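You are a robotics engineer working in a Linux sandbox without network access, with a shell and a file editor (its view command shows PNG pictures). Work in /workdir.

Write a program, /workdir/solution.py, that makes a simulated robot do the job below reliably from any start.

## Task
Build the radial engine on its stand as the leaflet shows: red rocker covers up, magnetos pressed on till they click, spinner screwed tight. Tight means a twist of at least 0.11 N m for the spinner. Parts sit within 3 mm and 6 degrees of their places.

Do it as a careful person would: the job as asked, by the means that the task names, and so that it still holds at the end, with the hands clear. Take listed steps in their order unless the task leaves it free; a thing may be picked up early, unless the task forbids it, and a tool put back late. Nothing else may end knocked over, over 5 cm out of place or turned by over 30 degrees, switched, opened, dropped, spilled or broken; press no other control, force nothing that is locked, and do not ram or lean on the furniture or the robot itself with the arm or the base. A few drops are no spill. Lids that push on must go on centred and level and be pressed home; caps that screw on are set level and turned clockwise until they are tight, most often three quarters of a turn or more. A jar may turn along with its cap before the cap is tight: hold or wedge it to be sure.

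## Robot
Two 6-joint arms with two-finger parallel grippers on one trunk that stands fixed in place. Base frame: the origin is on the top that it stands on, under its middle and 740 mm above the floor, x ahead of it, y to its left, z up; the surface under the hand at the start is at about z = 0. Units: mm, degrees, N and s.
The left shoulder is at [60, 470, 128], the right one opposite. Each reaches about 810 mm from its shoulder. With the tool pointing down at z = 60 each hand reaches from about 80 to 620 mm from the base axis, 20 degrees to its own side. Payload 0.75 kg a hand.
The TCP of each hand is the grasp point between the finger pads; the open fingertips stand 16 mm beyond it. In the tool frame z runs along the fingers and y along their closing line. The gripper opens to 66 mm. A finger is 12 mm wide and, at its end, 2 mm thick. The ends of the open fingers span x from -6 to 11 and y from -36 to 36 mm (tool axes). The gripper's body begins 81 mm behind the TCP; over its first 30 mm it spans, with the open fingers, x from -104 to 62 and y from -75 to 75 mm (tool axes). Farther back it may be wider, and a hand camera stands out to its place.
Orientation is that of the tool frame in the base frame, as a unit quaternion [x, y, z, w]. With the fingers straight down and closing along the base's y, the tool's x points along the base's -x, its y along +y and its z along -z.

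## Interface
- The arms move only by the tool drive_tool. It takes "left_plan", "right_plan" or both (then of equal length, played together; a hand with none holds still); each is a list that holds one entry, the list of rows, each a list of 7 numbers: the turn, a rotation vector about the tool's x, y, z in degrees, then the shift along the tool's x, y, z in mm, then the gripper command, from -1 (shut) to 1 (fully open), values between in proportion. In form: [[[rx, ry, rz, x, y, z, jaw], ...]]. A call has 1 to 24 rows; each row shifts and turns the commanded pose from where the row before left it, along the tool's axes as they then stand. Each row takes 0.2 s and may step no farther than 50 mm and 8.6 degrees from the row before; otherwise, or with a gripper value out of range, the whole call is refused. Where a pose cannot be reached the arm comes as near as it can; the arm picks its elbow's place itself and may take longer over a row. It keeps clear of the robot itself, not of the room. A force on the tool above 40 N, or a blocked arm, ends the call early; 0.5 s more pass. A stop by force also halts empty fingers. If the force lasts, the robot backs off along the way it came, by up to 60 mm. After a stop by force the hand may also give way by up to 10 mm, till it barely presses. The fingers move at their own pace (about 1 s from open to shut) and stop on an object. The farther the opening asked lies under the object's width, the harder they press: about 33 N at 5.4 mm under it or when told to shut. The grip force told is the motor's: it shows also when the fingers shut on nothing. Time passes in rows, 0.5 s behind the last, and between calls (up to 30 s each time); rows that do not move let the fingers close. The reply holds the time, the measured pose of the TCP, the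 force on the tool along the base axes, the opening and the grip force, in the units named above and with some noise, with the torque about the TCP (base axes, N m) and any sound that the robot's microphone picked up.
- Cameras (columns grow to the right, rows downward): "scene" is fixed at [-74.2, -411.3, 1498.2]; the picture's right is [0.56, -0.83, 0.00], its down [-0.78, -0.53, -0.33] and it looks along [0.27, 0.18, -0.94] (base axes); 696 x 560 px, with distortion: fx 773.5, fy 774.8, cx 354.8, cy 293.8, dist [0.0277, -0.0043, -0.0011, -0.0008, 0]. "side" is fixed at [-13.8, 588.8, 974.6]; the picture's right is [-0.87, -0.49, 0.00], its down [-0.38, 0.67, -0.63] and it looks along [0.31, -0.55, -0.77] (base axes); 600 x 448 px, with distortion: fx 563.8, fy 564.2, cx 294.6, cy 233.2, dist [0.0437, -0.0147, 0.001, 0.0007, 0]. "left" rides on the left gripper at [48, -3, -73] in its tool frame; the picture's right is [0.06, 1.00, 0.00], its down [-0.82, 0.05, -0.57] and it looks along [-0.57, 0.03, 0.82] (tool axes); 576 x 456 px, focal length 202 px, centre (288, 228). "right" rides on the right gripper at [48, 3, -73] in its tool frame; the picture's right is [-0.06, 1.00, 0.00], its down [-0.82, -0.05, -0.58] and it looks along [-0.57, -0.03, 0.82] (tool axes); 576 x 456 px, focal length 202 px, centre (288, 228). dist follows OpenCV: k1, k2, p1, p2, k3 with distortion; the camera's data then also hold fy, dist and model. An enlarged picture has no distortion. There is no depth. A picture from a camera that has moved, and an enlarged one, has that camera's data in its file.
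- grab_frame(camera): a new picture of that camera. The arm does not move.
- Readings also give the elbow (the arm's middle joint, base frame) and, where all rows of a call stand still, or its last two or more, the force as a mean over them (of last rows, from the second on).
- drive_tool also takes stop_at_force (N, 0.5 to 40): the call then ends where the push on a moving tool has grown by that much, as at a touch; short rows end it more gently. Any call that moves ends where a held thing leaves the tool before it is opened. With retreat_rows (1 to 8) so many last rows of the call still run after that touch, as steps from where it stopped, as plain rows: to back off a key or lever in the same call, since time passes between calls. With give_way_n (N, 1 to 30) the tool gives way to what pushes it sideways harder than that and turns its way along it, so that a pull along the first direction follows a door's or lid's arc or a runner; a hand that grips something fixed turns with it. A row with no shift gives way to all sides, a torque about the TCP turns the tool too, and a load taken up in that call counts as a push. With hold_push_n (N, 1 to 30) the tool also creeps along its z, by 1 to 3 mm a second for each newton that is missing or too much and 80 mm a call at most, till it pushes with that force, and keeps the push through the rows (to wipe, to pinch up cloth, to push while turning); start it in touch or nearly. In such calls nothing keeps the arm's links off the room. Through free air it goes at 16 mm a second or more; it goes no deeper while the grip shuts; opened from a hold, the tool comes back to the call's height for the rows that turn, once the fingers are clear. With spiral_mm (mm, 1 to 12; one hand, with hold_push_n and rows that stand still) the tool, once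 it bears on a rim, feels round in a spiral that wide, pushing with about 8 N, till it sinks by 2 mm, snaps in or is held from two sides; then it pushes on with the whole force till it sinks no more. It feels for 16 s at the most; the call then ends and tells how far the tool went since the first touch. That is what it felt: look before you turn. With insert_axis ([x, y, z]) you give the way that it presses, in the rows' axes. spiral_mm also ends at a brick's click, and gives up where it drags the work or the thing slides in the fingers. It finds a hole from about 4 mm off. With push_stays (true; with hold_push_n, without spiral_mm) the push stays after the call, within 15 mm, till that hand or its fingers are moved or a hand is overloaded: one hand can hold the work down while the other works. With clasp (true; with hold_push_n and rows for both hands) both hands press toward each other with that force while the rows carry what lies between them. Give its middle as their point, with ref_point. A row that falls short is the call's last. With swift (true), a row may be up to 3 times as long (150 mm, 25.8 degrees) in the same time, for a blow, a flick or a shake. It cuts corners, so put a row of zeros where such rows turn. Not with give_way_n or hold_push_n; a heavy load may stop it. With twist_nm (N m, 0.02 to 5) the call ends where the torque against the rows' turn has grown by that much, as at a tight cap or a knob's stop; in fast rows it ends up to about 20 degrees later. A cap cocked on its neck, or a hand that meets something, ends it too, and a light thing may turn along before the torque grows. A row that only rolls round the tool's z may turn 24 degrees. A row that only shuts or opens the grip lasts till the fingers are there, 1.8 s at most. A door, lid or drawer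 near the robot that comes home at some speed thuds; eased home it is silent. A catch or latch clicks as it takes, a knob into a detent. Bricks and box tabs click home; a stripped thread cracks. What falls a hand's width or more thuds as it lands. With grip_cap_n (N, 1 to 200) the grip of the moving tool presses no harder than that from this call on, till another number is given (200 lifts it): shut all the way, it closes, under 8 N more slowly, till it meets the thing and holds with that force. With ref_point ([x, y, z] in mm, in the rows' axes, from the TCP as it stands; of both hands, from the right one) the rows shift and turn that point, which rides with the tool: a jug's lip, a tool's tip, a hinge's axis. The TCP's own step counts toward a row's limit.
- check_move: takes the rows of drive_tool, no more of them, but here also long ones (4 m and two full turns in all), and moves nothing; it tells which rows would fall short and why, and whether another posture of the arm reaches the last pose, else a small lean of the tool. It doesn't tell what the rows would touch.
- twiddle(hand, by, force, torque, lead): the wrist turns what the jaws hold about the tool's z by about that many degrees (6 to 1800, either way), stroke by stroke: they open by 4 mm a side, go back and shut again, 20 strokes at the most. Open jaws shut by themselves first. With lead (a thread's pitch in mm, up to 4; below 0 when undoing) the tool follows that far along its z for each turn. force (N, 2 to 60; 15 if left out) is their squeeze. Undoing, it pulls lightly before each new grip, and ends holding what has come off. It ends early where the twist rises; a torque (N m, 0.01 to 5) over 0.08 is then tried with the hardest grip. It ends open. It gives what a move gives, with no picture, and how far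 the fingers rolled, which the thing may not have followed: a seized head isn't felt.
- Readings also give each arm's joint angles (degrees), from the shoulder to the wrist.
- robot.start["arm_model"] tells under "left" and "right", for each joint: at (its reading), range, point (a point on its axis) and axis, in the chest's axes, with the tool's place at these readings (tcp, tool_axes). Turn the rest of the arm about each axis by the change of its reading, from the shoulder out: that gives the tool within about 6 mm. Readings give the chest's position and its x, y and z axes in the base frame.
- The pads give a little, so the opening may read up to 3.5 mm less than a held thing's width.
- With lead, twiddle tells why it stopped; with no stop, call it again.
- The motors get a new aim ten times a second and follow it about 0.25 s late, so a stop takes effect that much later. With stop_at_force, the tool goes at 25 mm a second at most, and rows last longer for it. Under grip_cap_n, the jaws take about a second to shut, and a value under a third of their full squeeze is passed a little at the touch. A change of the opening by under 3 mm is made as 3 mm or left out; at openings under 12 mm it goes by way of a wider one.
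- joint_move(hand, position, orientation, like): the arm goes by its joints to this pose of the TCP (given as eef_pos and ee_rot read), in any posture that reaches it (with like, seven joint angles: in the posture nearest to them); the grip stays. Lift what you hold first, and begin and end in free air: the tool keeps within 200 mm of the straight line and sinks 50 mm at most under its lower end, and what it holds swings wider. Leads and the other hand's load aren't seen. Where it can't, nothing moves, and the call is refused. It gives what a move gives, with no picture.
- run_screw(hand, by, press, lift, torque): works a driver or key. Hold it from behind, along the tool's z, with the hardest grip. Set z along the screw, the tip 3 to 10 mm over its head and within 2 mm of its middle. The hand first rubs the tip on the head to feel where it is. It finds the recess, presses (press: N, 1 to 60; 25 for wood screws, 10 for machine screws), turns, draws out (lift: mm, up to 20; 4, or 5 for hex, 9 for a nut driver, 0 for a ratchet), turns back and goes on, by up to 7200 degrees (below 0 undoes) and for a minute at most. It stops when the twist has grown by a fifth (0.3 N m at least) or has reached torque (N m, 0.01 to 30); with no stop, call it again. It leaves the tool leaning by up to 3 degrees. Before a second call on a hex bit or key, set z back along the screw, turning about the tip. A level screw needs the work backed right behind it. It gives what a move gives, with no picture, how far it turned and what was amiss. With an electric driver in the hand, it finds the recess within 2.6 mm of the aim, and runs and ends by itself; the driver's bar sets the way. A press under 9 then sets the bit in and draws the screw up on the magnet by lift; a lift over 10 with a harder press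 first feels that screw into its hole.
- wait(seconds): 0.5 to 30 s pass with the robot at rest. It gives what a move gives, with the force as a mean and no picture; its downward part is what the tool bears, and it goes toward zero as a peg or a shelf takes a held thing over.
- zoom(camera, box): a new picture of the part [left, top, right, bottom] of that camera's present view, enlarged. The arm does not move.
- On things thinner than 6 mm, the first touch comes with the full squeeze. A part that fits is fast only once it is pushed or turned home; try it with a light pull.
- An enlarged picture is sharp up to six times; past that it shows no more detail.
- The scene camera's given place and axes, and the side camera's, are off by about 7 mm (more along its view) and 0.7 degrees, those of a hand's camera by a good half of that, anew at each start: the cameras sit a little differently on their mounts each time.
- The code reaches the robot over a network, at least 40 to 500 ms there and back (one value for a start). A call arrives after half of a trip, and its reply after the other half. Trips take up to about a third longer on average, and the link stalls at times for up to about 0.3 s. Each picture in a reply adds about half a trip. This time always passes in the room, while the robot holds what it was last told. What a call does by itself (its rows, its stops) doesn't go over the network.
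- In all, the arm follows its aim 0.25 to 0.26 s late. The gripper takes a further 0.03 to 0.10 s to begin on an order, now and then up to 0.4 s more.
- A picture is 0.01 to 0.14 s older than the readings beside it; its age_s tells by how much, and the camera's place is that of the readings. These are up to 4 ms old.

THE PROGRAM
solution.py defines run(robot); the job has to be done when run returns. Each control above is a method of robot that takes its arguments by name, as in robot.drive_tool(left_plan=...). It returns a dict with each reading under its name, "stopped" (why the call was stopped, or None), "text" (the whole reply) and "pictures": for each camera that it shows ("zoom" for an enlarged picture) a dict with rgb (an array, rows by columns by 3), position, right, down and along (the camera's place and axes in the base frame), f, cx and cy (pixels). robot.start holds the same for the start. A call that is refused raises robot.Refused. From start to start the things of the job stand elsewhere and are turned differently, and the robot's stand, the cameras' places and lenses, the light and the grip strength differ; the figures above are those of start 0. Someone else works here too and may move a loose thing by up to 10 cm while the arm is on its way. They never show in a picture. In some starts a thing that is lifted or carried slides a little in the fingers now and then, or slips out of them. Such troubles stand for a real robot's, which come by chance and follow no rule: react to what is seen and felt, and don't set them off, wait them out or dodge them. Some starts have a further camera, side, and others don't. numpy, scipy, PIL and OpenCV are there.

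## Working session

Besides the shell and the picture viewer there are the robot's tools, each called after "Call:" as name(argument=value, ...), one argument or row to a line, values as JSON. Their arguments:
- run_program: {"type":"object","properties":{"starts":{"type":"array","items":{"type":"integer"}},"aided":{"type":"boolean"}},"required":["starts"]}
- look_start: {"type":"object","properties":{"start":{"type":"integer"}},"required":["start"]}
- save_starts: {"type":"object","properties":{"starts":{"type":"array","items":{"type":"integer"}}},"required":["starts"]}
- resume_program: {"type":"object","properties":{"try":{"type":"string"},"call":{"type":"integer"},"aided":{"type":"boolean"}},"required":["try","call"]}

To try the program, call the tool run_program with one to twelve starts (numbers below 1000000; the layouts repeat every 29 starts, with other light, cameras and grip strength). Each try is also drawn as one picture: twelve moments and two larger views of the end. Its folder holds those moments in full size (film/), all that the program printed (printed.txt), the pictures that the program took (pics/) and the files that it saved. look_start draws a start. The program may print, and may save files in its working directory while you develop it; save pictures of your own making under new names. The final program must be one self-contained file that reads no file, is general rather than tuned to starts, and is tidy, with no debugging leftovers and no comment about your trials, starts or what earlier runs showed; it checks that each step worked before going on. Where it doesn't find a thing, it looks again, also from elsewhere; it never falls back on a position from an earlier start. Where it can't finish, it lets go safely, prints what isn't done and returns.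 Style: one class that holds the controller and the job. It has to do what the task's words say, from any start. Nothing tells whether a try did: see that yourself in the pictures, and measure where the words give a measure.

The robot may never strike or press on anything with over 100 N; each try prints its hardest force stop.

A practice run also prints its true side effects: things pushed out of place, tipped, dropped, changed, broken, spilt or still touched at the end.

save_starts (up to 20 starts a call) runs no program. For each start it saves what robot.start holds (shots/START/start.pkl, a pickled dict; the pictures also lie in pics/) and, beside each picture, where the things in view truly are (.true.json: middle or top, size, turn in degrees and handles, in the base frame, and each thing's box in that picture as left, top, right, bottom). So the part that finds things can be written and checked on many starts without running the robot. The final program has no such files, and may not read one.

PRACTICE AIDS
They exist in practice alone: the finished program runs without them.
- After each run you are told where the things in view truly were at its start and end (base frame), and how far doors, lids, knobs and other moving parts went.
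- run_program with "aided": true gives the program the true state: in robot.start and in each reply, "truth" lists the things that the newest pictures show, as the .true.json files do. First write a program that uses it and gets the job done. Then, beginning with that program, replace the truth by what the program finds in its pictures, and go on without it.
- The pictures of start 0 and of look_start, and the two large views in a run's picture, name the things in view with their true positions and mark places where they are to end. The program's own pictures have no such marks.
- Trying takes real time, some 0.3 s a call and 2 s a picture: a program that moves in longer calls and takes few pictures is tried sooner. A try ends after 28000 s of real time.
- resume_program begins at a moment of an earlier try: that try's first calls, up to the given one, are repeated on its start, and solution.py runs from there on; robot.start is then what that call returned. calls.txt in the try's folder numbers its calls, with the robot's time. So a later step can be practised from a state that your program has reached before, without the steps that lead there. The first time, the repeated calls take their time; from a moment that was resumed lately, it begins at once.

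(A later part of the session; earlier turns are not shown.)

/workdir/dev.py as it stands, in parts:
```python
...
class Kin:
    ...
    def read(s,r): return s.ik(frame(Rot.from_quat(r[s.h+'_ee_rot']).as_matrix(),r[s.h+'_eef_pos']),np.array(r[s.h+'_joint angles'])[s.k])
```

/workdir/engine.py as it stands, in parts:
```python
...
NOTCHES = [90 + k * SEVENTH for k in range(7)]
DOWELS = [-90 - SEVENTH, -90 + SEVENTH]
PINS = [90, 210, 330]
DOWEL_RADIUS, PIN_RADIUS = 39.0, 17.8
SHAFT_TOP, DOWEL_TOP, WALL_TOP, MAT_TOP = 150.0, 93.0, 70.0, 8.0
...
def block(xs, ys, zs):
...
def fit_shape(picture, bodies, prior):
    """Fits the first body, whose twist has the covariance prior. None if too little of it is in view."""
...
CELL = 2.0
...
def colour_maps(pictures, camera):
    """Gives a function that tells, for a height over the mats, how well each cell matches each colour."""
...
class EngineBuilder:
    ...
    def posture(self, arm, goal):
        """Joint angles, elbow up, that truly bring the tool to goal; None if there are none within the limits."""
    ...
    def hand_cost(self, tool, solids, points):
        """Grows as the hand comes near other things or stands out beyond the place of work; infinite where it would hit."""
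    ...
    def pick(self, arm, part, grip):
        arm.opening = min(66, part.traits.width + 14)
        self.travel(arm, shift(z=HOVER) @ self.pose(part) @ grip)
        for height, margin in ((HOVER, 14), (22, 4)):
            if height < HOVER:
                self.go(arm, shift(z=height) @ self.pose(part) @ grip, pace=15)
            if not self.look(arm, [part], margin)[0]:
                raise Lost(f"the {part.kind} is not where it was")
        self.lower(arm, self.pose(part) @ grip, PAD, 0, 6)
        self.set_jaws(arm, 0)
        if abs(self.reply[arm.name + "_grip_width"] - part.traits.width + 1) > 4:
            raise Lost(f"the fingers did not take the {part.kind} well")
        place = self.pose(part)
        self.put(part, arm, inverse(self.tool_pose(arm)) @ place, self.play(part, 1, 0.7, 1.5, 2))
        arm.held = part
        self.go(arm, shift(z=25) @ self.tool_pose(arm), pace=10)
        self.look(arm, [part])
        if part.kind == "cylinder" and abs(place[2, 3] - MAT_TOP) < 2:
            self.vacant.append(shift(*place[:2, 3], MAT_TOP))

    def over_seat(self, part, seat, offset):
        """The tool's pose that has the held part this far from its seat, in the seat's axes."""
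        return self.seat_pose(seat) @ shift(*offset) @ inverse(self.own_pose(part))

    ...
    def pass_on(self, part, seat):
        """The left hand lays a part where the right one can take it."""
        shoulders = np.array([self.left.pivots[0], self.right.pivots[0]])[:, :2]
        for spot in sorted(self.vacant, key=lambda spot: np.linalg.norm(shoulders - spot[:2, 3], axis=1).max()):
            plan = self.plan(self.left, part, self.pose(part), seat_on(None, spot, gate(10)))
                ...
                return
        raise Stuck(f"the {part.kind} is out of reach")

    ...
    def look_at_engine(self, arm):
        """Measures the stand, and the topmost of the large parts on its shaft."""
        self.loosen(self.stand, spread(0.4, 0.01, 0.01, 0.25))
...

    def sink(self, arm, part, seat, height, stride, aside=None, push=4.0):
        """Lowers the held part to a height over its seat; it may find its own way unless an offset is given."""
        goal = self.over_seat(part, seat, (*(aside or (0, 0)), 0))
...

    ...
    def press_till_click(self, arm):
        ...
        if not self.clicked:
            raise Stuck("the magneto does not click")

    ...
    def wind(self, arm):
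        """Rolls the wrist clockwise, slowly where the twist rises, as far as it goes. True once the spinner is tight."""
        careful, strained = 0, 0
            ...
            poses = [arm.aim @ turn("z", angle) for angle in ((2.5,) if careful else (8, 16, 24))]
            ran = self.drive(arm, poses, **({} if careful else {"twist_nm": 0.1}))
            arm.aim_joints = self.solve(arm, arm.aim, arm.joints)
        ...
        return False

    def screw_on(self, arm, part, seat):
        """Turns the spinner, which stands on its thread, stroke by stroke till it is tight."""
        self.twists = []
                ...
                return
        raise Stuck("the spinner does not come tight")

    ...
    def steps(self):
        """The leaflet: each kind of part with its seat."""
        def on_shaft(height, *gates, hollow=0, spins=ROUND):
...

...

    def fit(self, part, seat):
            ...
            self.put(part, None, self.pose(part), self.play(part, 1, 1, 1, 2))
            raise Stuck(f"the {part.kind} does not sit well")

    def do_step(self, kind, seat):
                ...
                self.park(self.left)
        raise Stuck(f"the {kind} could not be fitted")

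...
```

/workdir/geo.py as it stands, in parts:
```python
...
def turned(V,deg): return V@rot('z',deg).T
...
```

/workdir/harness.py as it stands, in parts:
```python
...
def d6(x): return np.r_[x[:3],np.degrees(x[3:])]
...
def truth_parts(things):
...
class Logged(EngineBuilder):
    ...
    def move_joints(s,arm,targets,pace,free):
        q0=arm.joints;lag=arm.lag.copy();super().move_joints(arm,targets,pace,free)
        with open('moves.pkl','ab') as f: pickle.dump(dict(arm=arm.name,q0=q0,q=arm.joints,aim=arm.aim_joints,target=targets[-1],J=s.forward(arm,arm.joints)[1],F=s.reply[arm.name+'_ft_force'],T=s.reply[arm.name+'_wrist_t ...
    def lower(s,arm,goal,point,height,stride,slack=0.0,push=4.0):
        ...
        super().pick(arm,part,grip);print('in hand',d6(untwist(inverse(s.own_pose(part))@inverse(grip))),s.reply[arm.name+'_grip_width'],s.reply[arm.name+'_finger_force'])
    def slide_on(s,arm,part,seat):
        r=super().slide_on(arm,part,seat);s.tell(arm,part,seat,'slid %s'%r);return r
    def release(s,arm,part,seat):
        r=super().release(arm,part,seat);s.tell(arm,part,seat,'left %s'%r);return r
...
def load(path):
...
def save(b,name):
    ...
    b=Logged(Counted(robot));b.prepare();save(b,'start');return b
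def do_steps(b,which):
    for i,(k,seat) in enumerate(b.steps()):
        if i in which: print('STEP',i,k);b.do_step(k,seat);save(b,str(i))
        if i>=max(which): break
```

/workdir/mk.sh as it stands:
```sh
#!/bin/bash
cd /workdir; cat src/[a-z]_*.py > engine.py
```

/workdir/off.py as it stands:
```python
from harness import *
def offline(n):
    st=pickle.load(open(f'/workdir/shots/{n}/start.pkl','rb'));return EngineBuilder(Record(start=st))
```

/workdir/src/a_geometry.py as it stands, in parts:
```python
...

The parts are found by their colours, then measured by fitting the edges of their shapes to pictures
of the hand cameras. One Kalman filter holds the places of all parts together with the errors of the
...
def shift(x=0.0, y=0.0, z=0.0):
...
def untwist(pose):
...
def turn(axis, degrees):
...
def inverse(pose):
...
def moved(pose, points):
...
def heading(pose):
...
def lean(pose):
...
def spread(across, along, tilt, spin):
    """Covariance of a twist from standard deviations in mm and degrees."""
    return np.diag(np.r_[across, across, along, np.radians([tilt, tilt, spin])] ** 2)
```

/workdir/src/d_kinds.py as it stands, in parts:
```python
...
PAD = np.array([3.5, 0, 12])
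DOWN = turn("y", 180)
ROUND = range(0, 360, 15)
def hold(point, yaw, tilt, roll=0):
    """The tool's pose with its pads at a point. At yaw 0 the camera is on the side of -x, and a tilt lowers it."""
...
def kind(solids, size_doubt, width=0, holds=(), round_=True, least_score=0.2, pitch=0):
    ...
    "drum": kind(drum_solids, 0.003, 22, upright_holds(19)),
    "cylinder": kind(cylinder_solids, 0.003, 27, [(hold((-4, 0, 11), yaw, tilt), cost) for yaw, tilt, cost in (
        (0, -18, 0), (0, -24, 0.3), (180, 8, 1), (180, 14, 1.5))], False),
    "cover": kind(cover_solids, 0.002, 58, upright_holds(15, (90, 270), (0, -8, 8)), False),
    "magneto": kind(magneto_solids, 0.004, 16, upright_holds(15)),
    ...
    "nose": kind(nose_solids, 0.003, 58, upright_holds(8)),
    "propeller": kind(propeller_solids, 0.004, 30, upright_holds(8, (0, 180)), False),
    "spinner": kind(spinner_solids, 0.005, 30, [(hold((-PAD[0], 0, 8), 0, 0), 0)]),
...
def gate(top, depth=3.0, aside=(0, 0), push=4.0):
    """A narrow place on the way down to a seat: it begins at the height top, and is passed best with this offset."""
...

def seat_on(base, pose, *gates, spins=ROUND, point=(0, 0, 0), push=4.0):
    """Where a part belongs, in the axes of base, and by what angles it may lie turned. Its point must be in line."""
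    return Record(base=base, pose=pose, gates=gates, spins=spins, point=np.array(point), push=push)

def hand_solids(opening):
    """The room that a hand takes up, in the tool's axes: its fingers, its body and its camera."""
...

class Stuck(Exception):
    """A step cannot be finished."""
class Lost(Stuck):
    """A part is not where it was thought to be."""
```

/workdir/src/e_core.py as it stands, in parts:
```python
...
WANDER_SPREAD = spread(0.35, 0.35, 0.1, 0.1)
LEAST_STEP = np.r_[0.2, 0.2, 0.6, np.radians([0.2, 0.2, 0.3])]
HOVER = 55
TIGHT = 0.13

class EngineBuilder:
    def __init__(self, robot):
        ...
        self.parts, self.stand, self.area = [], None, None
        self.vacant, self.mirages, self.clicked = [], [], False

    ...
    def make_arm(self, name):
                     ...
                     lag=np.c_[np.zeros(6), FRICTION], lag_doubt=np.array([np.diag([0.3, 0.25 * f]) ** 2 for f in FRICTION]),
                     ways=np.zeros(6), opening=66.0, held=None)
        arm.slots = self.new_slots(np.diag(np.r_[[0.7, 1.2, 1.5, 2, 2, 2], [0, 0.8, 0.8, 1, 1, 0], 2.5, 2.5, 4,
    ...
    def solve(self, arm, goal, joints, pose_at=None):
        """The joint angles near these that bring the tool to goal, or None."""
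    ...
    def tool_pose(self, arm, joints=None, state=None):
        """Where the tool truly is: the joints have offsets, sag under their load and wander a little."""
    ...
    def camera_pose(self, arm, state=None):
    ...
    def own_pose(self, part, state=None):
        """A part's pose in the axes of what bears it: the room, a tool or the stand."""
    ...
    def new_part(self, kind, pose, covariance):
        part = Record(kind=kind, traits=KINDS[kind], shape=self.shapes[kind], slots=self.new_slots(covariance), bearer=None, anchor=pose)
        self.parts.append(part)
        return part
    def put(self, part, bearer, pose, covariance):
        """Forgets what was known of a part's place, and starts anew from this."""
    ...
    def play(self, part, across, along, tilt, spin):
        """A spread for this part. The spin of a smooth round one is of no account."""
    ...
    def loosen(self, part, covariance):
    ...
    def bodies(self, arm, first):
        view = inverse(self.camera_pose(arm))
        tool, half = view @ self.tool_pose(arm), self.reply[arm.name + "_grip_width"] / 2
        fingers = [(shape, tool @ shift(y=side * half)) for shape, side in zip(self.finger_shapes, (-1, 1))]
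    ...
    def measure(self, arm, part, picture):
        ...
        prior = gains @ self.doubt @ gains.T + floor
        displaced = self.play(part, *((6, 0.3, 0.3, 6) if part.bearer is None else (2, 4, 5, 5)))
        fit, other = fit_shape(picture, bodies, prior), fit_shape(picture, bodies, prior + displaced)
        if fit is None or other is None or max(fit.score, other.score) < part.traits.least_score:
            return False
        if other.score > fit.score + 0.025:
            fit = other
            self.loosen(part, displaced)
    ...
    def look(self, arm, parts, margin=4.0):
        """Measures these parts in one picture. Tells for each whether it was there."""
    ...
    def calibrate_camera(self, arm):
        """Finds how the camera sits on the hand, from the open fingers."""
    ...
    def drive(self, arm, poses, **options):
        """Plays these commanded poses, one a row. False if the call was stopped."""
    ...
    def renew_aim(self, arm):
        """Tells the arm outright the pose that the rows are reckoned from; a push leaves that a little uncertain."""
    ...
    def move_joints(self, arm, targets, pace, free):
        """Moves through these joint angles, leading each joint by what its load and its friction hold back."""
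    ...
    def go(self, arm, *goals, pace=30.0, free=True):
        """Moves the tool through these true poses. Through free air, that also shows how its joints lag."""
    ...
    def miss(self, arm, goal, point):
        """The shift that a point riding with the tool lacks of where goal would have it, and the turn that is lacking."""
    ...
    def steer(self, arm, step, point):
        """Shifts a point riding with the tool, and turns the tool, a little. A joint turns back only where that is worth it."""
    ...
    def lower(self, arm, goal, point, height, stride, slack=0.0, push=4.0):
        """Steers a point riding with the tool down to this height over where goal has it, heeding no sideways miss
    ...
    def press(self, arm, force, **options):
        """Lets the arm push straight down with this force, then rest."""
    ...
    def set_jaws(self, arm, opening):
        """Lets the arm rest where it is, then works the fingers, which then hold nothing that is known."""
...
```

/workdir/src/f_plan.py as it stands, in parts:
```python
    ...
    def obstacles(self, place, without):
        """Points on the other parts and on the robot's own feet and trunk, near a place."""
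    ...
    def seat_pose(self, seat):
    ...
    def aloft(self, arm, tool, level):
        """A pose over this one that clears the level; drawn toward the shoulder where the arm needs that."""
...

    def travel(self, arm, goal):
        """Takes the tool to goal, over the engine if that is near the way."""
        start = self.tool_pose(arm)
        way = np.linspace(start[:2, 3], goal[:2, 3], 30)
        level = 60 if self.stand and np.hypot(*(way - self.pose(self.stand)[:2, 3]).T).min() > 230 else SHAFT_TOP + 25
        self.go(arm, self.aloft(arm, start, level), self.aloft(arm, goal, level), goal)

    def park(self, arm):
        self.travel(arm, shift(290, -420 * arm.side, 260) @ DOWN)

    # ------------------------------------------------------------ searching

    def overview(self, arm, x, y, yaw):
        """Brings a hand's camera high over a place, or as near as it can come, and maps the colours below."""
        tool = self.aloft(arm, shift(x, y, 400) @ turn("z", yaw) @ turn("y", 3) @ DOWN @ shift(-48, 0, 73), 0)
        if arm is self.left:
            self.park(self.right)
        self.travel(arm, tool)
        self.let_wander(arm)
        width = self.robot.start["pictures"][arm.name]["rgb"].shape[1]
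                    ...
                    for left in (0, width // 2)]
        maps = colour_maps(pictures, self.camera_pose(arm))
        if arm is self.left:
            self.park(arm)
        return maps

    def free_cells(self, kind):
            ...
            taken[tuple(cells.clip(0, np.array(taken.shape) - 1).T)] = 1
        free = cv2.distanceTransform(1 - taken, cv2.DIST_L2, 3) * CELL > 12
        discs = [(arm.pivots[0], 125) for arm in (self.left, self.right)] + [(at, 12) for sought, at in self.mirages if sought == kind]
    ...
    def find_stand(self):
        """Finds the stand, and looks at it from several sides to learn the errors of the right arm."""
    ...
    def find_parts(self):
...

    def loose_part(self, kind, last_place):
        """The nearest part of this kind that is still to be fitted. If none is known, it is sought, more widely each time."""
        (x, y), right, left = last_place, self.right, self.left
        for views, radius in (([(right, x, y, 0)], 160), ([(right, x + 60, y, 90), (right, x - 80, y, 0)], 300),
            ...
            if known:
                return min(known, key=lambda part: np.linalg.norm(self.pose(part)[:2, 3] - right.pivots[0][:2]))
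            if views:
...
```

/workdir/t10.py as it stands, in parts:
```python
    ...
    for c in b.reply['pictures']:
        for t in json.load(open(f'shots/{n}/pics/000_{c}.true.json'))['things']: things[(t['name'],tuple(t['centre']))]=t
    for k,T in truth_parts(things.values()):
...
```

```bash
cd /workdir; python3 - <<'E'
import re
def sub(f,a,b,n=1):
    s=open(f).read();assert s.count(a)>=1,(f,a);open(f,'w').write(s.replace(a,b) if n==0 else s.replace(a,b,n))
sub('src/a_geometry.py','''    return np.diag(np.r_[across, across, along, np.radians([tilt, tilt, spin])] ** 2)
''','''    return np.diag(np.r_[across, across, along, np.radians([tilt, tilt, spin])] ** 2)


def carried_over(pose, covariance):
    """A twist's covariance, given in the axes pose, in the axes that pose is given in."""
    axes = pose[:3, :3]
    adjoint = np.block([[axes, np.cross(pose[:3, 3], axes.T).T], [np.zeros((3, 3)), axes]])
    return adjoint @ covariance @ adjoint.T
''')
sub('src/d_kinds.py','''[(hold((-4, 0, 11), yaw, tilt), cost) for yaw, tilt, cost in (
        (0, -18, 0), (0, -24, 0.3), (180, 8, 1), (180, 14, 1.5))], False),''','''[(hold((-4, 0, 11), *angles), cost) for *angles, cost in (
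        (0, -18, 0), (0, -24, 0.3), (0, -32, 2), (180, 8, 1), (180, 14, 1.5), (180, 8, 12, 3), (180, 8, -12, 3))], False),''')
sub('src/d_kinds.py','''def seat_on(base, pose, *gates, spins=ROUND, point=(0, 0, 0), push=4.0):
    """Where a part belongs, in the axes of base, and by what angles it may lie turned. Its point must be in line."""
    return Record(base=base, pose=pose, gates=gates, spins=spins, point=np.array(point), push=push)''','''def seat_on(base, pose, *gates, spins=ROUND, point=(0, 0, 0), push=4.0, guided=True):
    """Where a part belongs, in the axes of base, and by what angles it may lie turned. Its point must be in line.
    On a guided seat a shaft or a pin runs through it."""
    return Record(base=base, pose=pose, gates=gates, spins=spins, point=np.array(point), push=push, guided=guided)''')
sub('src/e_core.py','''        displaced = self.play(part, *((6, 0.3, 0.3, 6) if part.bearer is None else (2, 4, 5, 5)))
        fit, other = fit_shape(picture, bodies, prior), fit_shape(picture, bodies, prior + displaced)
        if fit is None or other is None or max(fit.score, other.score) < part.traits.least_score:
            return False
        if other.score > fit.score + 0.025:
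''','''        if part is arm.held:
            displaced = carried_over(inverse(self.own_pose(part)) @ shift(*PAD), SLIDE_SPREAD)
        else:
            displaced = self.play(part, *((6, 0.3, 0.3, 6) if part.bearer is None else (2, 4, 5, 5)))
        fit, other = fit_shape(picture, bodies, prior), fit_shape(picture, bodies, prior + displaced)
        score, other_score = (each.score if each else 0 for each in (fit, other))
        if max(score, other_score) < part.traits.least_score:
            return False
        if other_score > score + 0.025:
''')
sub('src/e_core.py','LEAST_STEP =','SLIDE_SPREAD = np.diag(np.r_[4, 1, 4, np.radians([3, 8, 3])] ** 2)\nLEAST_STEP =')
sub('src/e_core.py','self.vacant, self.mirages, self.clicked = [], [], False','self.vacant, self.mirages, self.twists, self.clicked = [], [], [], False')
sub('src/e_core.py','bearer=None, anchor=pose)','bearer=None,\n                      anchor=pose, home=None)')
sub('src/f_plan.py','cv2.DIST_L2, 3) * CELL > 12','cv2.DIST_L2, 3) > 12 / CELL')
sub('src/f_plan.py','''        self.go(arm, self.aloft(arm, start, level), self.aloft(arm, goal, level), goal)''','''        over = [self.aloft(arm, start, level), self.aloft(arm, goal, level)]
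        self.go(arm, *(over if np.abs(untwist(inverse(start) @ goal) / [25, 25, 25, 0.2, 0.2, 0.2]).max() > 1 else []), goal)''')
E
cat > src/g_job.py <<'E'

    # ------------------------------------------------------------ taking and setting down

    def pick(self, arm, part, grip):
        arm.opening = min(66, part.traits.width + 14)
        self.travel(arm, shift(z=HOVER) @ self.pose(part) @ grip)
        for height, margin in ((HOVER, 14), (22, 4)):
            if height < HOVER:
                self.go(arm, shift(z=height) @ self.pose(part) @ grip, pace=15)
            if not self.look(arm, [part], margin)[0]:
                raise Lost(f"the {part.kind} is not where it was")
        self.lower(arm, self.pose(part) @ grip, PAD, 0, 6)
        self.set_jaws(arm, 0)
        if abs(self.reply[arm.name + "_grip_width"] - part.traits.width + 1) > 4:
            raise Lost(f"the fingers did not take the {part.kind} well")
        place = self.pose(part)
        if place[2, 3] < MAT_TOP + 5:
            part.home = shift(*place[:3, 3]) @ turn("z", heading(place))
        self.put(part, arm, inverse(self.tool_pose(arm)) @ place, self.play(part, 1, 0.7, 1.5, 2))
        arm.held = part
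        self.go(arm, shift(z=25) @ self.tool_pose(arm), pace=10)
        self.look(arm, [part])

    def over_seat(self, part, seat, offset):
        """The tool's pose that has the held part this far from its seat, in the seat's axes."""
        return self.seat_pose(seat) @ shift(*offset) @ inverse(self.own_pose(part))

    def offset(self, part, seat):
        return moved(inverse(self.seat_pose(seat)) @ self.pose(part), seat.point) - seat.point

    def slant(self, part, seat):
        return lean(inverse(self.seat_pose(seat)) @ self.pose(part))

    def inspect(self, arm, part, spot):
        """Measures the held part over a free spot, where it stands out well."""
        self.travel(arm, shift(z=25) @ spot @ inverse(self.own_pose(part)))
        self.loosen(part, self.play(part, 1, 1, 2, 2))
        self.look(arm, [part])

    def set_down(self, arm, part, spot):
        self.inspect(arm, part, spot)
        self.lower(arm, spot @ inverse(self.own_pose(part)), self.own_pose(part)[:3, 3], -8, 3, push=3)
        pose = self.pose(part)
        self.set_jaws(arm, part.traits.width + 14)
        self.put(part, None, shift(*pose[:2, 3], spot[2, 3]) @ turn("z", heading(pose)), self.play(part, 5, 0.3, 0.2, 4))
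        self.go(arm, shift(z=HOVER) @ self.tool_pose(arm), pace=12, free=False)

    def has_room(self, part, pose):
        return KDTree(self.obstacles(pose, part)).query(moved(pose, part.shape.cloud))[0].min() > 10

    def plan_relay(self, part, seat):
        """The best way for the left hand to lay a part where another has lain, for the right hand to take it; or None."""
        shoulders, best = np.array([self.left.pivots[0], self.right.pivots[0]])[:, :2], None
        spots = [other.home for other in self.parts if other.bearer is self.stand]
        for spot in sorted(spots, key=lambda spot: np.linalg.norm(shoulders - spot[:2, 3], axis=1).max())[:4]:
            for spins in [ROUND] if part.traits.round else [[spin] for spin in range(0, 360, 45)]:
                first = self.plan(self.left, part, self.pose(part), seat_on(None, spot, gate(10), spins=spins))
                second = first and self.has_room(part, first.seat.pose) and self.plan(self.right, part, first.seat.pose, seat)
                if second and (best is None or first.cost + second.cost < best.cost):
                    best = Record(cost=first.cost + second.cost, grip=first.grip, spot=first.seat.pose)
            if best and best.cost < RELAY_COST:
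                break
        return best

    def take(self, part, seat):
        """Gets a part into the right hand, by way of the left one if that is much easier. Returns the plan for it."""
        plan = self.plan(self.right, part, self.pose(part), seat)
        relay = (plan is None or plan.cost > RELAY_COST) and self.plan_relay(part, seat)
        if relay and (plan is None or relay.cost < plan.cost - 3):
            self.park(self.right)
            self.pick(self.left, part, relay.grip)
            self.set_down(self.left, part, relay.spot)
            self.park(self.left)
            plan = self.plan(self.right, part, self.pose(part), seat)
        if plan is None:
            raise Stuck(f"the {part.kind} is out of reach")
        self.pick(self.right, part, plan.grip)
        return plan

    # ------------------------------------------------------------ fitting a part to the engine

    def look_at_engine(self, arm):
        """Measures the stand, and the topmost of the large parts on its shaft."""
        self.loosen(self.stand, spread(0.4, 0.01, 0.01, 0.25))
        fitted = {part.kind: part for part in self.parts if part.bearer is self.stand}
        topmost = [fitted[kind] for kind in ("propeller", "nose", "cover") if kind in fitted][:1]
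        return any(self.look(arm, [self.stand] + topmost))

    def slid_since(self, part, before):
        """How far the held part has shifted at the pads, and pitched between them, since it had that pose in the tool."""
        change = untwist(shift(*-PAD) @ self.own_pose(part) @ inverse(before) @ shift(*PAD))
        return np.array([np.linalg.norm(change[:3]), abs(np.degrees(change[4]))])

    def sink(self, arm, part, seat, height, stride, aside=None, push=4.0):
        """Lowers the held part to a height over its seat; it may find its own way unless an offset is given."""
        goal = self.over_seat(part, seat, (*((0, 0) if aside is None else aside), 0))
        return self.lower(arm, goal, moved(self.own_pose(part), seat.point), height, stride, 0.5 if aside is None else 0, push)

    def pass_gates(self, arm, part, seat, boldness):
        for entry in seat.gates:
            aside = None if entry.aside is None else np.multiply(entry.aside, boldness)
            if entry is not seat.gates[0] and not self.sink(arm, part, seat, entry.top + 3, 7):
                return
            if entry is not seat.gates[0] and aside is not None:
                point = moved(self.own_pose(part), seat.point)
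                self.steer(arm, self.miss(arm, self.over_seat(part, seat, (*aside, 0)), point) * [0.8, 0.8, 0, 0, 0, 0], point)
            if not self.sink(arm, part, seat, entry.passed, 2.2, aside, entry.push):
                return
        if self.sink(arm, part, seat, 4, 5):
            self.sink(arm, part, seat, -0.3, 2.5, push=seat.push)

    def slide_on(self, arm, part, seat, boldness):
        """Takes the held part down to its seat; where a guided one is blocked, it feels for the way. True once it is home."""
        for _ in range(4):
            self.pass_gates(arm, part, seat, boldness)
            height = self.offset(part, seat)[2]
            if not seat.guided:
                self.look(arm, [part])
                break
            if height < 1.5 or self.clicked:
                return True
            self.press(arm, 5, spiral_mm=2)
            self.look(arm, [part])
            if self.offset(part, seat)[2] > height - 1:
                break
        return self.offset(part, seat)[2] < 2.2 and (seat.guided or self.slant(part, seat) < 5)

    def insert(self, arm, part, plan):
        """Brings the held part onto its seat. False where that takes a new hold."""
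        seat, first, blocked = plan.seat, plan.seat.gates[0], 0
        for _ in range(6):
            if blocked == 3 or (self.slid_since(part, inverse(plan.grip)) > (6, 11)).any():
                break
            self.travel(arm, self.over_seat(part, seat, (*first.aside, first.top + 20)))
            self.go(arm, self.over_seat(part, seat, (*first.aside, first.top + 12)), pace=5)
            before = self.own_pose(part)
            self.loosen(part, self.play(part, 0.3, 0.3, 0.5, 0.5))
            self.look(arm, [part])
            if (self.slid_since(part, before) > (1.5, 3)).any():
                self.inspect(arm, part, part.home)
                continue
            self.look_at_engine(arm)
            self.clicked = False
            if self.slide_on(arm, part, seat, 1 + 0.6 * blocked):
                return True
            blocked += 1
            self.go(arm, shift(z=first.top + 20 - self.offset(part, seat)[2]) @ self.tool_pose(arm), pace=5, free=False)
            self.renew_aim(arm)
        return False

    def press_till_click(self, arm):
        for force in (15, 24, 30):
            if not self.clicked:
                self.press(arm, force)
        if not self.clicked:
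            raise Stuck("the magneto does not click")

    def release(self, arm, part, seat):
        """Lets go of a part on its seat, and looks at it. False if it does not sit there."""
        self.set_jaws(arm, part.traits.width + 7)
        self.put(part, self.stand, inverse(self.pose(self.stand)) @ self.seat_pose(seat), self.play(part, 0.5, 1, 1, 2))
        for _ in range(2):
            self.go(arm, shift(z=20) @ self.tool_pose(arm), pace=8, free=False)
            self.renew_aim(arm)
            self.look_at_engine(arm)
            if self.look(arm, [part])[0]:
                return np.linalg.norm(self.offset(part, seat)) < (4 if seat.guided else 2.5) and (seat.guided or self.slant(part, seat) < 5)
        return seat.guided

    # ------------------------------------------------------------ the spinner

    def wind(self, arm):
        """Rolls the wrist clockwise, slowly where the twist rises, as far as it goes. True once the spinner is tight."""
        careful, strained = 0, 0
        while arm.joints[5] < 150 or (careful and arm.joints[5] < 168):
            poses = [arm.aim @ turn("z", angle) for angle in ((2.5,) if careful else (8, 16, 24))]
            ran = self.drive(arm, poses, **({} if careful else {"twist_nm": 0.1}))
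            arm.aim_joints = self.solve(arm, arm.aim, arm.joints)
            self.twists.append(self.reply[arm.name + "_wrist_torque"][2])
            rise = self.twists[-1] - np.median(self.twists)
            strained = strained + 1 if rise > TIGHT else 0
            if strained >= 3 or (strained == 2 and rise > 2 * TIGHT):
                return True
            careful = 8 if not ran or rise > TIGHT / 2 else max(0, careful - 1)
        return False

    def screw_on(self, arm, part, seat):
        """Turns the spinner, which stands on its thread, stroke by stroke till it is tight."""
        for _ in range(7):
            self.release(arm, part, seat)
            arm.opening = part.traits.width + 14
            self.move_joints(arm, [np.r_[arm.joints[:5], -165]], 20, True)
            self.look_at_engine(arm)
            centre = self.seat_pose(seat)[:3, 3] + [0, 0, 0.5]
            self.lower(arm, shift(*centre) @ turn("z", heading(self.tool_pose(arm)) + 180) @ part.traits.holds[0][0], PAD, 0, 4)
            self.set_jaws(arm, 0)
            if self.wind(arm):
                self.release(arm, part, seat)
                return
        raise Stuck("the spinner does not come tight")

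    # ------------------------------------------------------------ the job

    def steps(self):
        """The leaflet: each kind of part with its seat."""
        def on_shaft(height, *gates, hollow=0, spins=ROUND):
            top = SHAFT_TOP - height - hollow
            return seat_on(stand, shift(z=height), gate(top, min(18, top - 3)), *gates, spins=spins)

        stand = self.stand
        yield "ring", seat_on(stand, shift(z=34.2), gate(7), guided=False)
        yield "drum", on_shaft(46)
        notches = [turn("z", angle) @ shift(58, 0, 48) for angle in NOTCHES]
        for notch in sorted(notches, key=lambda notch: -np.linalg.norm((self.pose(stand) @ notch)[:3, 3] - self.right.pivots[0])):
            yield "cylinder", seat_on(stand, notch, gate(20, 1.3, (1.4, 0)), gate(15.8, 3.5, (-0.6, 0), 6),
                                      spins=[0], point=(-22, 0, 6), guided=False)
        yield "cover", on_shaft(69.3, gate(15, 4, None, 6), spins=[0])
        cover = next(part for part in self.parts if part.kind == "cover" and part.bearer is stand)
        for angle in DOWELS:
            yield "magneto", seat_on(stand, turn("z", angle) @ shift(DOWEL_RADIUS, 0, 81), gate(12), push=12)
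        for angle in PINS:
            yield "planet", seat_on(cover, turn("z", angle) @ shift(PIN_RADIUS, 0, 19), gate(12))
        yield "sun", on_shaft(88, gate(12, aside=None))
        yield "nose", on_shaft(88, gate(12, aside=None), hollow=23.7)
        yield "propeller", on_shaft(120, spins=(0, 180))
        yield "spinner", seat_on(stand, shift(z=140.5), gate(9.5, 5))

    def fit(self, part, seat):
        arm = self.right
        plan = self.take(part, seat)
        if not self.insert(arm, part, plan):
            raise Stuck(f"the {part.kind} does not go on in this hold")
        if part.kind == "magneto":
            self.press_till_click(arm)
        if part.kind == "spinner":
            self.screw_on(arm, part, plan.seat)
        elif not self.release(arm, part, plan.seat) and part.kind != "magneto":
            self.put(part, None, self.pose(part), self.play(part, 1, 1, 1, 2))
            raise Stuck(f"the {part.kind} does not sit well")

    def free_hands(self):
        """Lays what the hands hold back where it came from, and opens them."""
        for arm in (self.left, self.right):
            if arm.held and self.reply[arm.name + "_grip_width"] > arm.held.traits.width / 2:
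                self.set_down(arm, arm.held, arm.held.home)
            elif arm.opening == 0:
                self.set_jaws(arm, self.reply[arm.name + "_grip_width"] + 10)
        self.park(self.left)

    def do_step(self, kind, seat):
        place = self.pose(self.stand)[:2, 3]
        for _ in range(6):
            part = self.loose_part(kind, place)
            try:
                return self.fit(part, seat)
            except Stuck as trouble:
                print(trouble)
                if isinstance(trouble, Lost):
                    place = self.pose(part)[:2, 3]
                    self.parts = [other for other in self.parts if other is not part]
                self.free_hands()
        raise Stuck(f"the {kind} could not be fitted")

    def prepare(self):
        for arm in (self.right, self.left):
            self.calibrate_camera(arm)
        self.park(self.left)
        self.find_stand()
        self.find_parts()
E
sed -i 's/^TIGHT = 0.13/RELAY_COST = 8\nTIGHT = 0.13/' src/e_core.py
./mk.sh
python3 - <<'E'
s=open('/workdir/harness.py').read()
s=s.replace("def slide_on(s,arm,part,seat):\n        r=super().slide_on(arm,part,seat)","def slide_on(s,arm,part,seat,bold):\n        r=super().slide_on(arm,part,seat,bold)")
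s=s.replace("    def release(s,","""    def slid_since(s,part,before):
        r=super().slid_since(part,before)
        if (r>(1.5,3)).any(): print('SLIDE',part.kind,d6(untwist(shift(*-PAD)@s.own_pose(part)@inverse(before)@shift(*PAD))),s.reply['t'])
        return r
    def inspect(s,arm,part,spot):
        b=s.own_pose(part);super().inspect(arm,part,spot);print('INSPECT',d6(untwist(shift(*-PAD)@s.own_pose(part)@inverse(b)@shift(*PAD))))
    def release(s,""")
open('/workdir/harness.py','w').write(s)
E
cat > pl.py <<'E'
from off import *
rot=float(sys.argv[2]) if len(sys.argv)>2 else 0
for n in eval(sys.argv[1]):
    b=offline(n);things={}
    for c in b.reply['pictures']:
        for t in json.load(open(f'shots/{n}/pics/000_{c}.true.json'))['things']: things[(t['name'],tuple(t['centre']))]=t
    for k,T in truth_parts(things.values()):
        p=b.new_part(k,T@turn('z',rot*(k=='stand')),np.eye(6)*1e-6)
        if k=='stand': b.stand=p
    places=np.array([b.pose(p)[:2,3] for p in b.parts]);b.area=Record(front=places[:,0].max()+25,right=min(places[:,1].min()-15,-595))
    out=[];t0=time.time();tag=[]
    def pick(arm,part,grip): part.home=b.pose(part);tag.append(arm.name[0])
    b.park=lambda *a:None;b.pick=pick;b.set_down=lambda arm,part,spot:b.put(part,None,spot,np.eye(6)*1e-6)
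    try:
      for k,seat in b.steps():
        loose=[p for p in b.parts if p.kind==k and p.bearer is None]
        if not loose:
            out.append(k[:3]+'?')
            if k=='cover': break
            continue
        part=min(loose,key=lambda p:np.linalg.norm(b.pose(p)[:2,3]-[60,-470]));tag.clear();plan=b.take(part,seat)
        tool=b.pose(part)@plan.grip;pts=moved(tool,np.vstack(hand_solids(30)))
        tilt=np.degrees(np.arccos(-tool[2,2]))
        if plan.cost>4 or tilt>20 or 'l' in tag: out.append('%s%s %.0f/%.0f%s'%(k[:3],'L'*('l' in tag),plan.cost,tilt,' y%.0f'%pts[:,1].min() if pts[:,1].min()<-603 else ''))
        b.put(part,b.stand,inverse(b.pose(b.stand))@b.seat_pose(plan.seat),np.eye(6)*1e-6)
    except Stuck as e: out.append('STUCK '+str(e))
    print(n,' '.join(out),'%.0fs'%(time.time()-t0),flush=True)
E
(python3 pl.py "range(0,15)" > /tmp/p1 2>&1 & python3 pl.py "range(15,29)" > /tmp/p2 2>&1; wait); cat /tmp/p1 /tmp/p2; python3 -c "
from off import *
print(offline(0).right.limits)"
```

```text
0 mag 3/24 mag 3/24 pla 5/24 pla 5/24 pla 6/24 sun 5/24 nos 4/24 proL 2/0 18s
1 mag 4/24 mag 4/32 pla 7/24 y-605 pla 7/32 pla 7/32 sun 6/32 proL 2/0 18s
2 mag 4/24 mag 3/24 pla 5/24 pla 4/16 pla 4/16 sun 4/8 y-603 proL 2/0 18s
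3 pla 4/16 pla 4/16 pla 5/16 y-603 sun 5/24 nos 4/24 proL 2/0 18s
4 cyl 5/14 cyl 1/24 pla 4/16 pla 5/16 pla 4/16 sun 5/24 nos 5/32 proL 2/0 18s
5 cyl 1/24 proL 2/0 18s
6 pla 4/16 pla 4/16 sun 5/24 proL 2/0 21s
7 STUCK the cylinder is out of reach 5s
8 cyl 1/24 mag 3/24 mag 3/24 pla 6/24 pla 5/24 pla 6/24 sun 5/24 nos 5/32 proL 2/0 17s
9 cylL 1/18 cyl 3/32 cyl 1/24 sun 4/16 nos 5/32 proL 2/0 20s
10 cylL 3/8 nos 5/32 proL 2/0 22s
11 mag 4/32 mag 4/32 pla 6/24 y-604 pla 6/24 pla 6/24 sun 5/24 proL 2/0 18s
12 cyl 5/14 cyl 4/8 nos 4/24 proL 2/0 18s
13 nos 5/32 proL 2/0 19s
14 cyl 8/14 mag 4/32 mag 4/32 pla 7/32 pla 7/32 pla 7/32 sun 6/32 nos 4/24 proL 2/0 19s
15 mag 4/32 y-606 mag 4/32 pla 5/24 y-608 pla 5/24 pla 5/16 y-609 sun 4/16 proL 2/0 18s
16 cyl 5/14 mag 3/24 pla 4/16 proL 2/0 18s
17 mag 4/24 mag 3/24 pla 5/24 y-606 pla 7/24 y-611 pla 7/32 sun 7/32 y-605 nos 4/24 12s
18 nos 4/24 proL 2/0 19s
19 STUCK the cylinder is out of reach 4s
20 nos 4/24 proL 2/0 18s
21 mag 4/24 mag 4/24 pla 5/24 pla 5/24 pla 5/16 y-605 sun 5/16 proL 2/0 18s
22 mag 4/32 mag 4/32 pla 7/24 y-604 pla 6/24 y-604 pla 6/24 sun 6/32 proL 2/0 20s
23 cyl 3/32 pla 4/16 pla 4/16 pla 4/16 sun 4/16 nos 5/32 proL 2/0 18s
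24 nos 5/32 proL 2/0 19s
25 pla 4/16 pla 4/8 y-605 nos 4/24 proL 2/0 18s
26 cyl 1/24 pla 4/16 pla 5/16 pla 5/16 y-605 sun 5/24 nos 5/32 proL 2/0 18s
27 cyl 6/14 cyl 5/14 cylL 1/18 cylL 1/18 nos 4/24 proL 2/0 23s
28 nos 5/32 proL 2/0 19s
[[-175.  175.]
 [-104.   70.]
 [   2.  178.]
 [-175.  175.]
 [-105.  126.]
 [-175.  175.]]
```

```bash
cd /workdir; cat > t10.py <<'E'
from off import *
for n in eval(sys.argv[1]):
    b=offline(n);things={}
    for c in b.reply['pictures']:
        for t in json.load(open(f'shots/{n}/pics/000_{c}.true.json'))['things']: things[(t['name'],tuple(t['centre']))]=t
    for k,T in truth_parts(things.values()):
        p=b.new_part(k,T,np.eye(6)*1e-6)
        if k=='stand': b.stand=p
    places=np.array([b.pose(p)[:2,3] for p in b.parts]);b.area=Record(front=places[:,0].max()+25,right=min(places[:,1].min()-15,-595))
    b.right.limits=b.right.limits*[[1],[1],[1],[1],[1],[2]]
    cyl=[p for p in b.parts if p.kind=='cylinder']
    for part,there in [(cyl[0],b.pose(b.stand)@turn('z',a)@shift(58,0,48)) for a in NOTCHES[:2]]+[(p,b.pose(p)) for p in cyl[:3]]:
        pts=b.obstacles(there,part);sol=[(c,ConvexHull(c).equations) for c in hand_solids(34)]
        row=[]
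        for a in ((0,-12),(0,-18),(0,-24),(180,0),(180,8),(180,8,12),(180,8,-12)):
            tool=there@hold((-4,0,11),*a);q=[b.posture(b.right,shift(z=h)@tool) for h in (0,42)]
            row.append('%5.1f(%s)'%(b.hand_cost(tool,sol,pts),','.join('X' if j is None else '%.0f'%j[5] for j in q)))
        print(n,there[:2,3].round(),'%4.0f'%heading(there),' '.join(row))
E
python3 t10.py "[7,19]"
```

```text
7 [ 451. -197.]  -14  28.6(44,45)  39.6(42,43)  55.9(41,43)   2.0(-130,-130)   0.6(-135,-134)   1.0(-130,-131)   0.7(-142,-140)
7 [ 441. -148.]   37  24.3(2,3)  33.4(2,3)  47.3(X,X)   2.0(-177,-177)   0.6(-177,-177)   0.7(-172,-173)   2.4(177,178)
7 [201.  39.] -102   0.4(176,176)   0.4(175,175)   0.4(174,174)   0.4(-3,-3)   0.4(-4,-4)   0.4(-15,-14)   0.4(8,6)
7 [220. 131.] -102   0.4(177,177)   0.4(176,176)   0.4(176,176)   0.4(X,X)   0.4(X,X)   0.4(X,X)   0.4(X,X)
7 [265.  25.] -102   0.4(167,167)   0.4(165,166)   0.4(162,163)   0.4(-10,-10)   0.4(-12,-11)   0.4(-22,-20)   0.4(0,-1)
19 [ 393. -162.]   -4   4.1(41,42)   0.5(39,41)   0.6(38,40)   2.0(-133,-133)   0.6(-137,-136)   0.7(-132,-132)   0.7(-145,-143)
19 [ 374. -115.]   47   3.6(1,1)   0.5(1,1)   0.6(1,1)   2.0(-179,-179)   0.6(-179,-179)   0.7(-173,-174)   0.7(174,176)
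19 [245.  -1.]  -82   0.5(144,145)   inf(138,140)   inf(130,133)   0.4(-29,-29)   0.4(-33,-32)   0.4(-41,-39)   0.4(-20,-21)
19 [231.  92.]  -82   0.4(151,152)   0.4(148,149)   0.4(142,145)   0.4(X,X)   0.4(-27,-26)   0.4(-31,X)   0.4(-18,-19)
19 [310.   9.]  -82   0.5(138,139)   inf(132,134)   inf(125,128)   0.4(-35,-35)   0.4(-39,-38)   0.4(-44,-43)   0.4(-29,-29)
```

```bash
cd /workdir; cat > sub.py <<'E'
def sub(f,a,b):
    f='/workdir/'+f;s=open(f).read();assert s.count(a)==1,(f,s.count(a),a);open(f,'w').write(s.replace(a,b))
def between(f,a,z,b):
    f='/workdir/'+f;s=open(f).read();assert s.count(a)==1,(f,s.count(a),a);i=s.index(a);j=s.index(z,i) if z else len(s);open(f,'w').write(s[:i]+b+s[j:])
E
python3 - <<'E'
from sub import *
between('src/d_kinds.py','    "cylinder": kind(cylinder_solids','    "cover": kind(cover','''    "cylinder": kind(cylinder_solids, 0.003, 27, [(hold((-4, 0, 13 if roll else 11), yaw, tilt, roll), cost) for yaw, tilt, roll, cost in (
        (0, -18, 0, 0), (0, -24, 0, 0.3), (0, -32, 0, 2), (180, 8, 0, 1), (180, 14, 0, 1.5),
        (0, -18, 15, 3), (0, -18, -15, 3), (180, 8, 15, 3), (180, 8, -15, 3))], False),
''')
between('src/f_plan.py','    def loose_part(','        (x, y), right','''    def loose_parts(self, kind, last_place):
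        """The parts of this kind that are still to be fitted. If none is known, one is sought, more widely each time."""
''')
sub('src/f_plan.py','return min(known, key=lambda part: np.linalg.norm(self.pose(part)[:2, 3] - right.pivots[0][:2]))','return known')
between('src/g_job.py','    def plan_relay(','    # ------------------------------------------------------------ fitting a part','''    def plan_relay(self, arm, part, seat):
        """The best way for this hand to lay a part where another has lain, for the right hand to take it; or None."""
        spots, best = [other.home for other in self.parts if other.bearer is self.stand], None
        for spot in sorted(spots, key=lambda spot: max(distance(arm, spot), distance(self.right, spot)))[:4]:
            for spins in [ROUND] if part.traits.round else [[spin] for spin in range(0, 360, 45)]:
                first = self.plan(arm, part, self.pose(part), seat_on(None, spot, gate(10), spins=spins))
                second = first and self.has_room(part, first.seat.pose) and self.plan(self.right, part, first.seat.pose, seat)
                if second and (best is None or first.cost + second.cost < best.cost):
                    best = Record(cost=first.cost + second.cost, arm=arm, grip=first.grip, spot=first.seat.pose)
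            if best and best.cost < RELAY_COST:
                break
        return best

    def easiest_pair(self, parts, seats):
        """Which of several like parts goes to which seat next: near parts and far seats come first."""
        def cost(pair):
            part, seat = pair
            plan = self.plan(self.right, part, self.pose(part), seat)
            return (min(plan.cost, 50) if plan else 60) + (distance(self.right, self.pose(part)) / 100
                                                           - distance(self.right, self.seat_pose(seat)) / 10)

        return min(((part, seat) for part in parts for seat in seats), key=cost)

    def take(self, part, seat):
        """Gets a part into the right hand, laying it elsewhere first if that makes it much easier. Returns the plan for it."""
        plan = self.plan(self.right, part, self.pose(part), seat)
        if plan is None or plan.cost > RELAY_COST:
            relay = self.plan_relay(self.left, part, seat) or self.plan_relay(self.right, part, seat)
            if relay and (plan is None or relay.cost < plan.cost - 3):
                self.pick(relay.arm, part, relay.grip)
                self.set_down(relay.arm, part, relay.spot)
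                plan = self.plan(self.right, part, self.pose(part), seat)
        if plan is None:
            raise Stuck(f"the {part.kind} is out of reach")
        self.pick(self.right, part, plan.grip)
        return plan

''')
between('src/g_job.py','    def steps(self):','    def fit(self','''    def steps(self):
        """The leaflet: each kind of part with its seats."""
        def on_shaft(height, *gates, hollow=0, spins=ROUND):
            top = SHAFT_TOP - height - hollow
            return [seat_on(stand, shift(z=height), gate(top, min(18, top - 3)), *gates, spins=spins)]

        stand = self.stand
        yield "ring", [seat_on(stand, shift(z=34.2), gate(7), guided=False)]
        yield "drum", on_shaft(46)
        yield "cylinder", [seat_on(stand, turn("z", angle) @ shift(58, 0, 48), gate(20, 1.3, (1.4, 0)), gate(15.8, 3.5, (-0.6, 0), 6),
                                   spins=[0], point=(-22, 0, 6), guided=False) for angle in NOTCHES]
        yield "cover", on_shaft(69.3, gate(15, 4, None, 6), spins=[0])
        cover = next(part for part in self.parts if part.kind == "cover" and part.bearer is stand)
        yield "magneto", [seat_on(stand, turn("z", angle) @ shift(DOWEL_RADIUS, 0, 81), gate(12), push=12) for angle in DOWELS]
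        yield "planet", [seat_on(cover, turn("z", angle) @ shift(PIN_RADIUS, 0, 19), gate(12)) for angle in PINS]
        yield "sun", on_shaft(88, gate(12, aside=None))
        yield "nose", on_shaft(88, gate(12, aside=None), hollow=23.7)
        yield "propeller", on_shaft(120, spins=(0, 180))
        yield "spinner", [seat_on(stand, shift(z=140.5), gate(9.5, 5))]

''')
between('src/g_job.py','        self.park(self.left)\n\n    def do_step','    def prepare','''
    def fit_one(self, kind, seats):
        """Fits a part of this kind to one of these seats, with a new hold after each mishap. Returns the seats left."""
        place = self.pose(self.stand)[:2, 3]
        for _ in range(6):
            part, seat = self.easiest_pair(self.loose_parts(kind, place), seats)
            try:
                self.fit(part, seat)
                return [other for other in seats if other is not seat]
            except Stuck as trouble:
                print(trouble)
                if isinstance(trouble, Lost):
                    place = self.pose(part)[:2, 3]
                    self.parts = [other for other in self.parts if other is not part]
                self.free_hands()
        raise Stuck(f"the {kind} could not be fitted")

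''')
sub('src/g_job.py','''        self.park(self.left)
        self.find_stand()''','''        self.find_stand()''')
between('src/f_plan.py','    def travel(','    # ------------------------------------------------------------ searching','''    def travel(self, arm, goal):
        """Takes the tool to goal, over the engine if that is near the way. The other hand makes room first."""
        self.park(self.left if arm is self.right else self.right)
        self.fly(arm, goal)
        arm.parked = False

    def fly(self, arm, goal):
        start = self.tool_pose(arm)
        way = np.linspace(start[:2, 3], goal[:2, 3], 30)
        level = 60 if self.stand and np.hypot(*(way - self.pose(self.stand)[:2, 3]).T).min() > 230 else SHAFT_TOP + 25
        near = np.abs(untwist(inverse(start) @ goal) / [25, 25, 25, 0.2, 0.2, 0.2]).max() < 1
        self.go(arm, *([] if near else [self.aloft(arm, start, level), self.aloft(arm, goal, level)]), goal)

    def park(self, arm):
        if not arm.parked:
            self.fly(arm, shift(290, -420 * arm.side, 260) @ DOWN)
            arm.parked = True

''')
sub('src/f_plan.py','''        if arm is self.left:
            self.park(self.right)
        self.travel''','''        self.travel''')
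sub('src/f_plan.py','''        maps = colour_maps(pictures, self.camera_pose(arm))
        if arm is self.left:
            self.park(arm)
        return maps
''','''        return colour_maps(pictures, self.camera_pose(arm))
''')
sub('src/e_core.py','opening=66.0, held=None)','opening=66.0, held=None, parked=False)')
sub('src/d_kinds.py','class Stuck(','''def distance(arm, pose):
    return np.linalg.norm(pose[:2, 3] - arm.pivots[0][:2])


class Stuck(''')
between('harness.py','def do_steps(',None,'''def do_steps(b,which):
    i=0
    for k,seats in b.steps():
        done=[p for p in b.parts if p.kind==k and p.bearer is b.stand];n=len(seats)
        seats=[s for s in seats if not any(np.linalg.norm(b.offset(p,s))<8 for p in done)]
        for j in range(n):
            if i in which: print('STEP',i,k);seats=b.fit_one(k,seats);save(b,str(i))
            if i>=max(which): return
            i+=1
''')
between('pl.py','      for k,seat in b.steps():','        tool=b.pose','''      for k,seats in b.steps():
       if not [p for p in b.parts if p.kind==k]:
            out.append(k[:3]+'?')
            if k=='cover': break
       while seats and (loose:=[p for p in b.parts if p.kind==k and p.bearer is None]):
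        part,seat=b.easiest_pair(loose,seats);seats=[s for s in seats if s is not seat];tag.clear();plan=b.take(part,seat)
''')
s=open('pl.py').read().replace("if plan.cost>4 or tilt>20 or 'l' in tag:","if k=='cylinder' and (plan.cost>2.5 or len(tag)>1):").replace("'L'*('l' in tag)","''.join(tag[:-1]).upper()").replace("        b.put(part,b.stand","        if k=='cylinder' and not seats: raise Stuck('ok')\n        b.put(part,b.stand").replace("'STUCK '+","")
open('pl.py','w').write(s)
E
./mk.sh;(python3 pl.py "range(0,15)" > /tmp/p1 2>&1 & python3 pl.py "range(15,29)" > /tmp/p2 2>&1; wait); cat /tmp/p1 /tmp/p2
```

```text
0 cyl 3/8 cyl 3/8 ok 25s
1 cyl 3/8 cyl 3/8 ok 26s
2 cyl 3/8 cyl 3/8 ok 26s
3 ok 24s
4 cyl 5/17 ok 25s
5 cyl 3/8 ok 26s
6 cyl 3/8 cyl 3/8 ok 26s
7 cyl 5/17 cyl 4/23 ok 23s
8 ok 23s
9 cyl 3/32 cylL 1/18 ok 26s
10 cyl 4/23 ok 24s
11 cyl 3/8 ok 25s
12 cyl 5/17 cyl 4/8 ok 24s
13 cyl 3/8 cyl 3/8 ok 23s
14 cyl 3/8 cyl 10/17 cyl 3/14 ok 34s
15 cyl 3/8 cyl 3/8 ok 25s
16 cyl 3/8 cyl 3/8 cyl 4/23 ok 24s
17 cyl 3/14 ok 26s
18 cyl 3/8 cyl 3/8 cyl 3/8 ok 27s
19 cyl 3/8 cyl 3/32 cyl 5/17 ok 26s
20 cyl 3/18 cyl 4/8 ok 26s
21 cyl 3/18 cyl 3/8 ok 26s
22 cyl 3/8 ok 26s
23 cyl 3/14 ok 23s
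24 cyl 3/8 ok 25s
25 cyl 3/8 cyl 3/8 ok 24s
26 cyl 3/14 ok 24s
27 cyl 5/17 cyl 5/17 cyl 3/8 cyl 4/23 cyl 4/23 ok 22s
28 cyl 3/14 ok 25s
```

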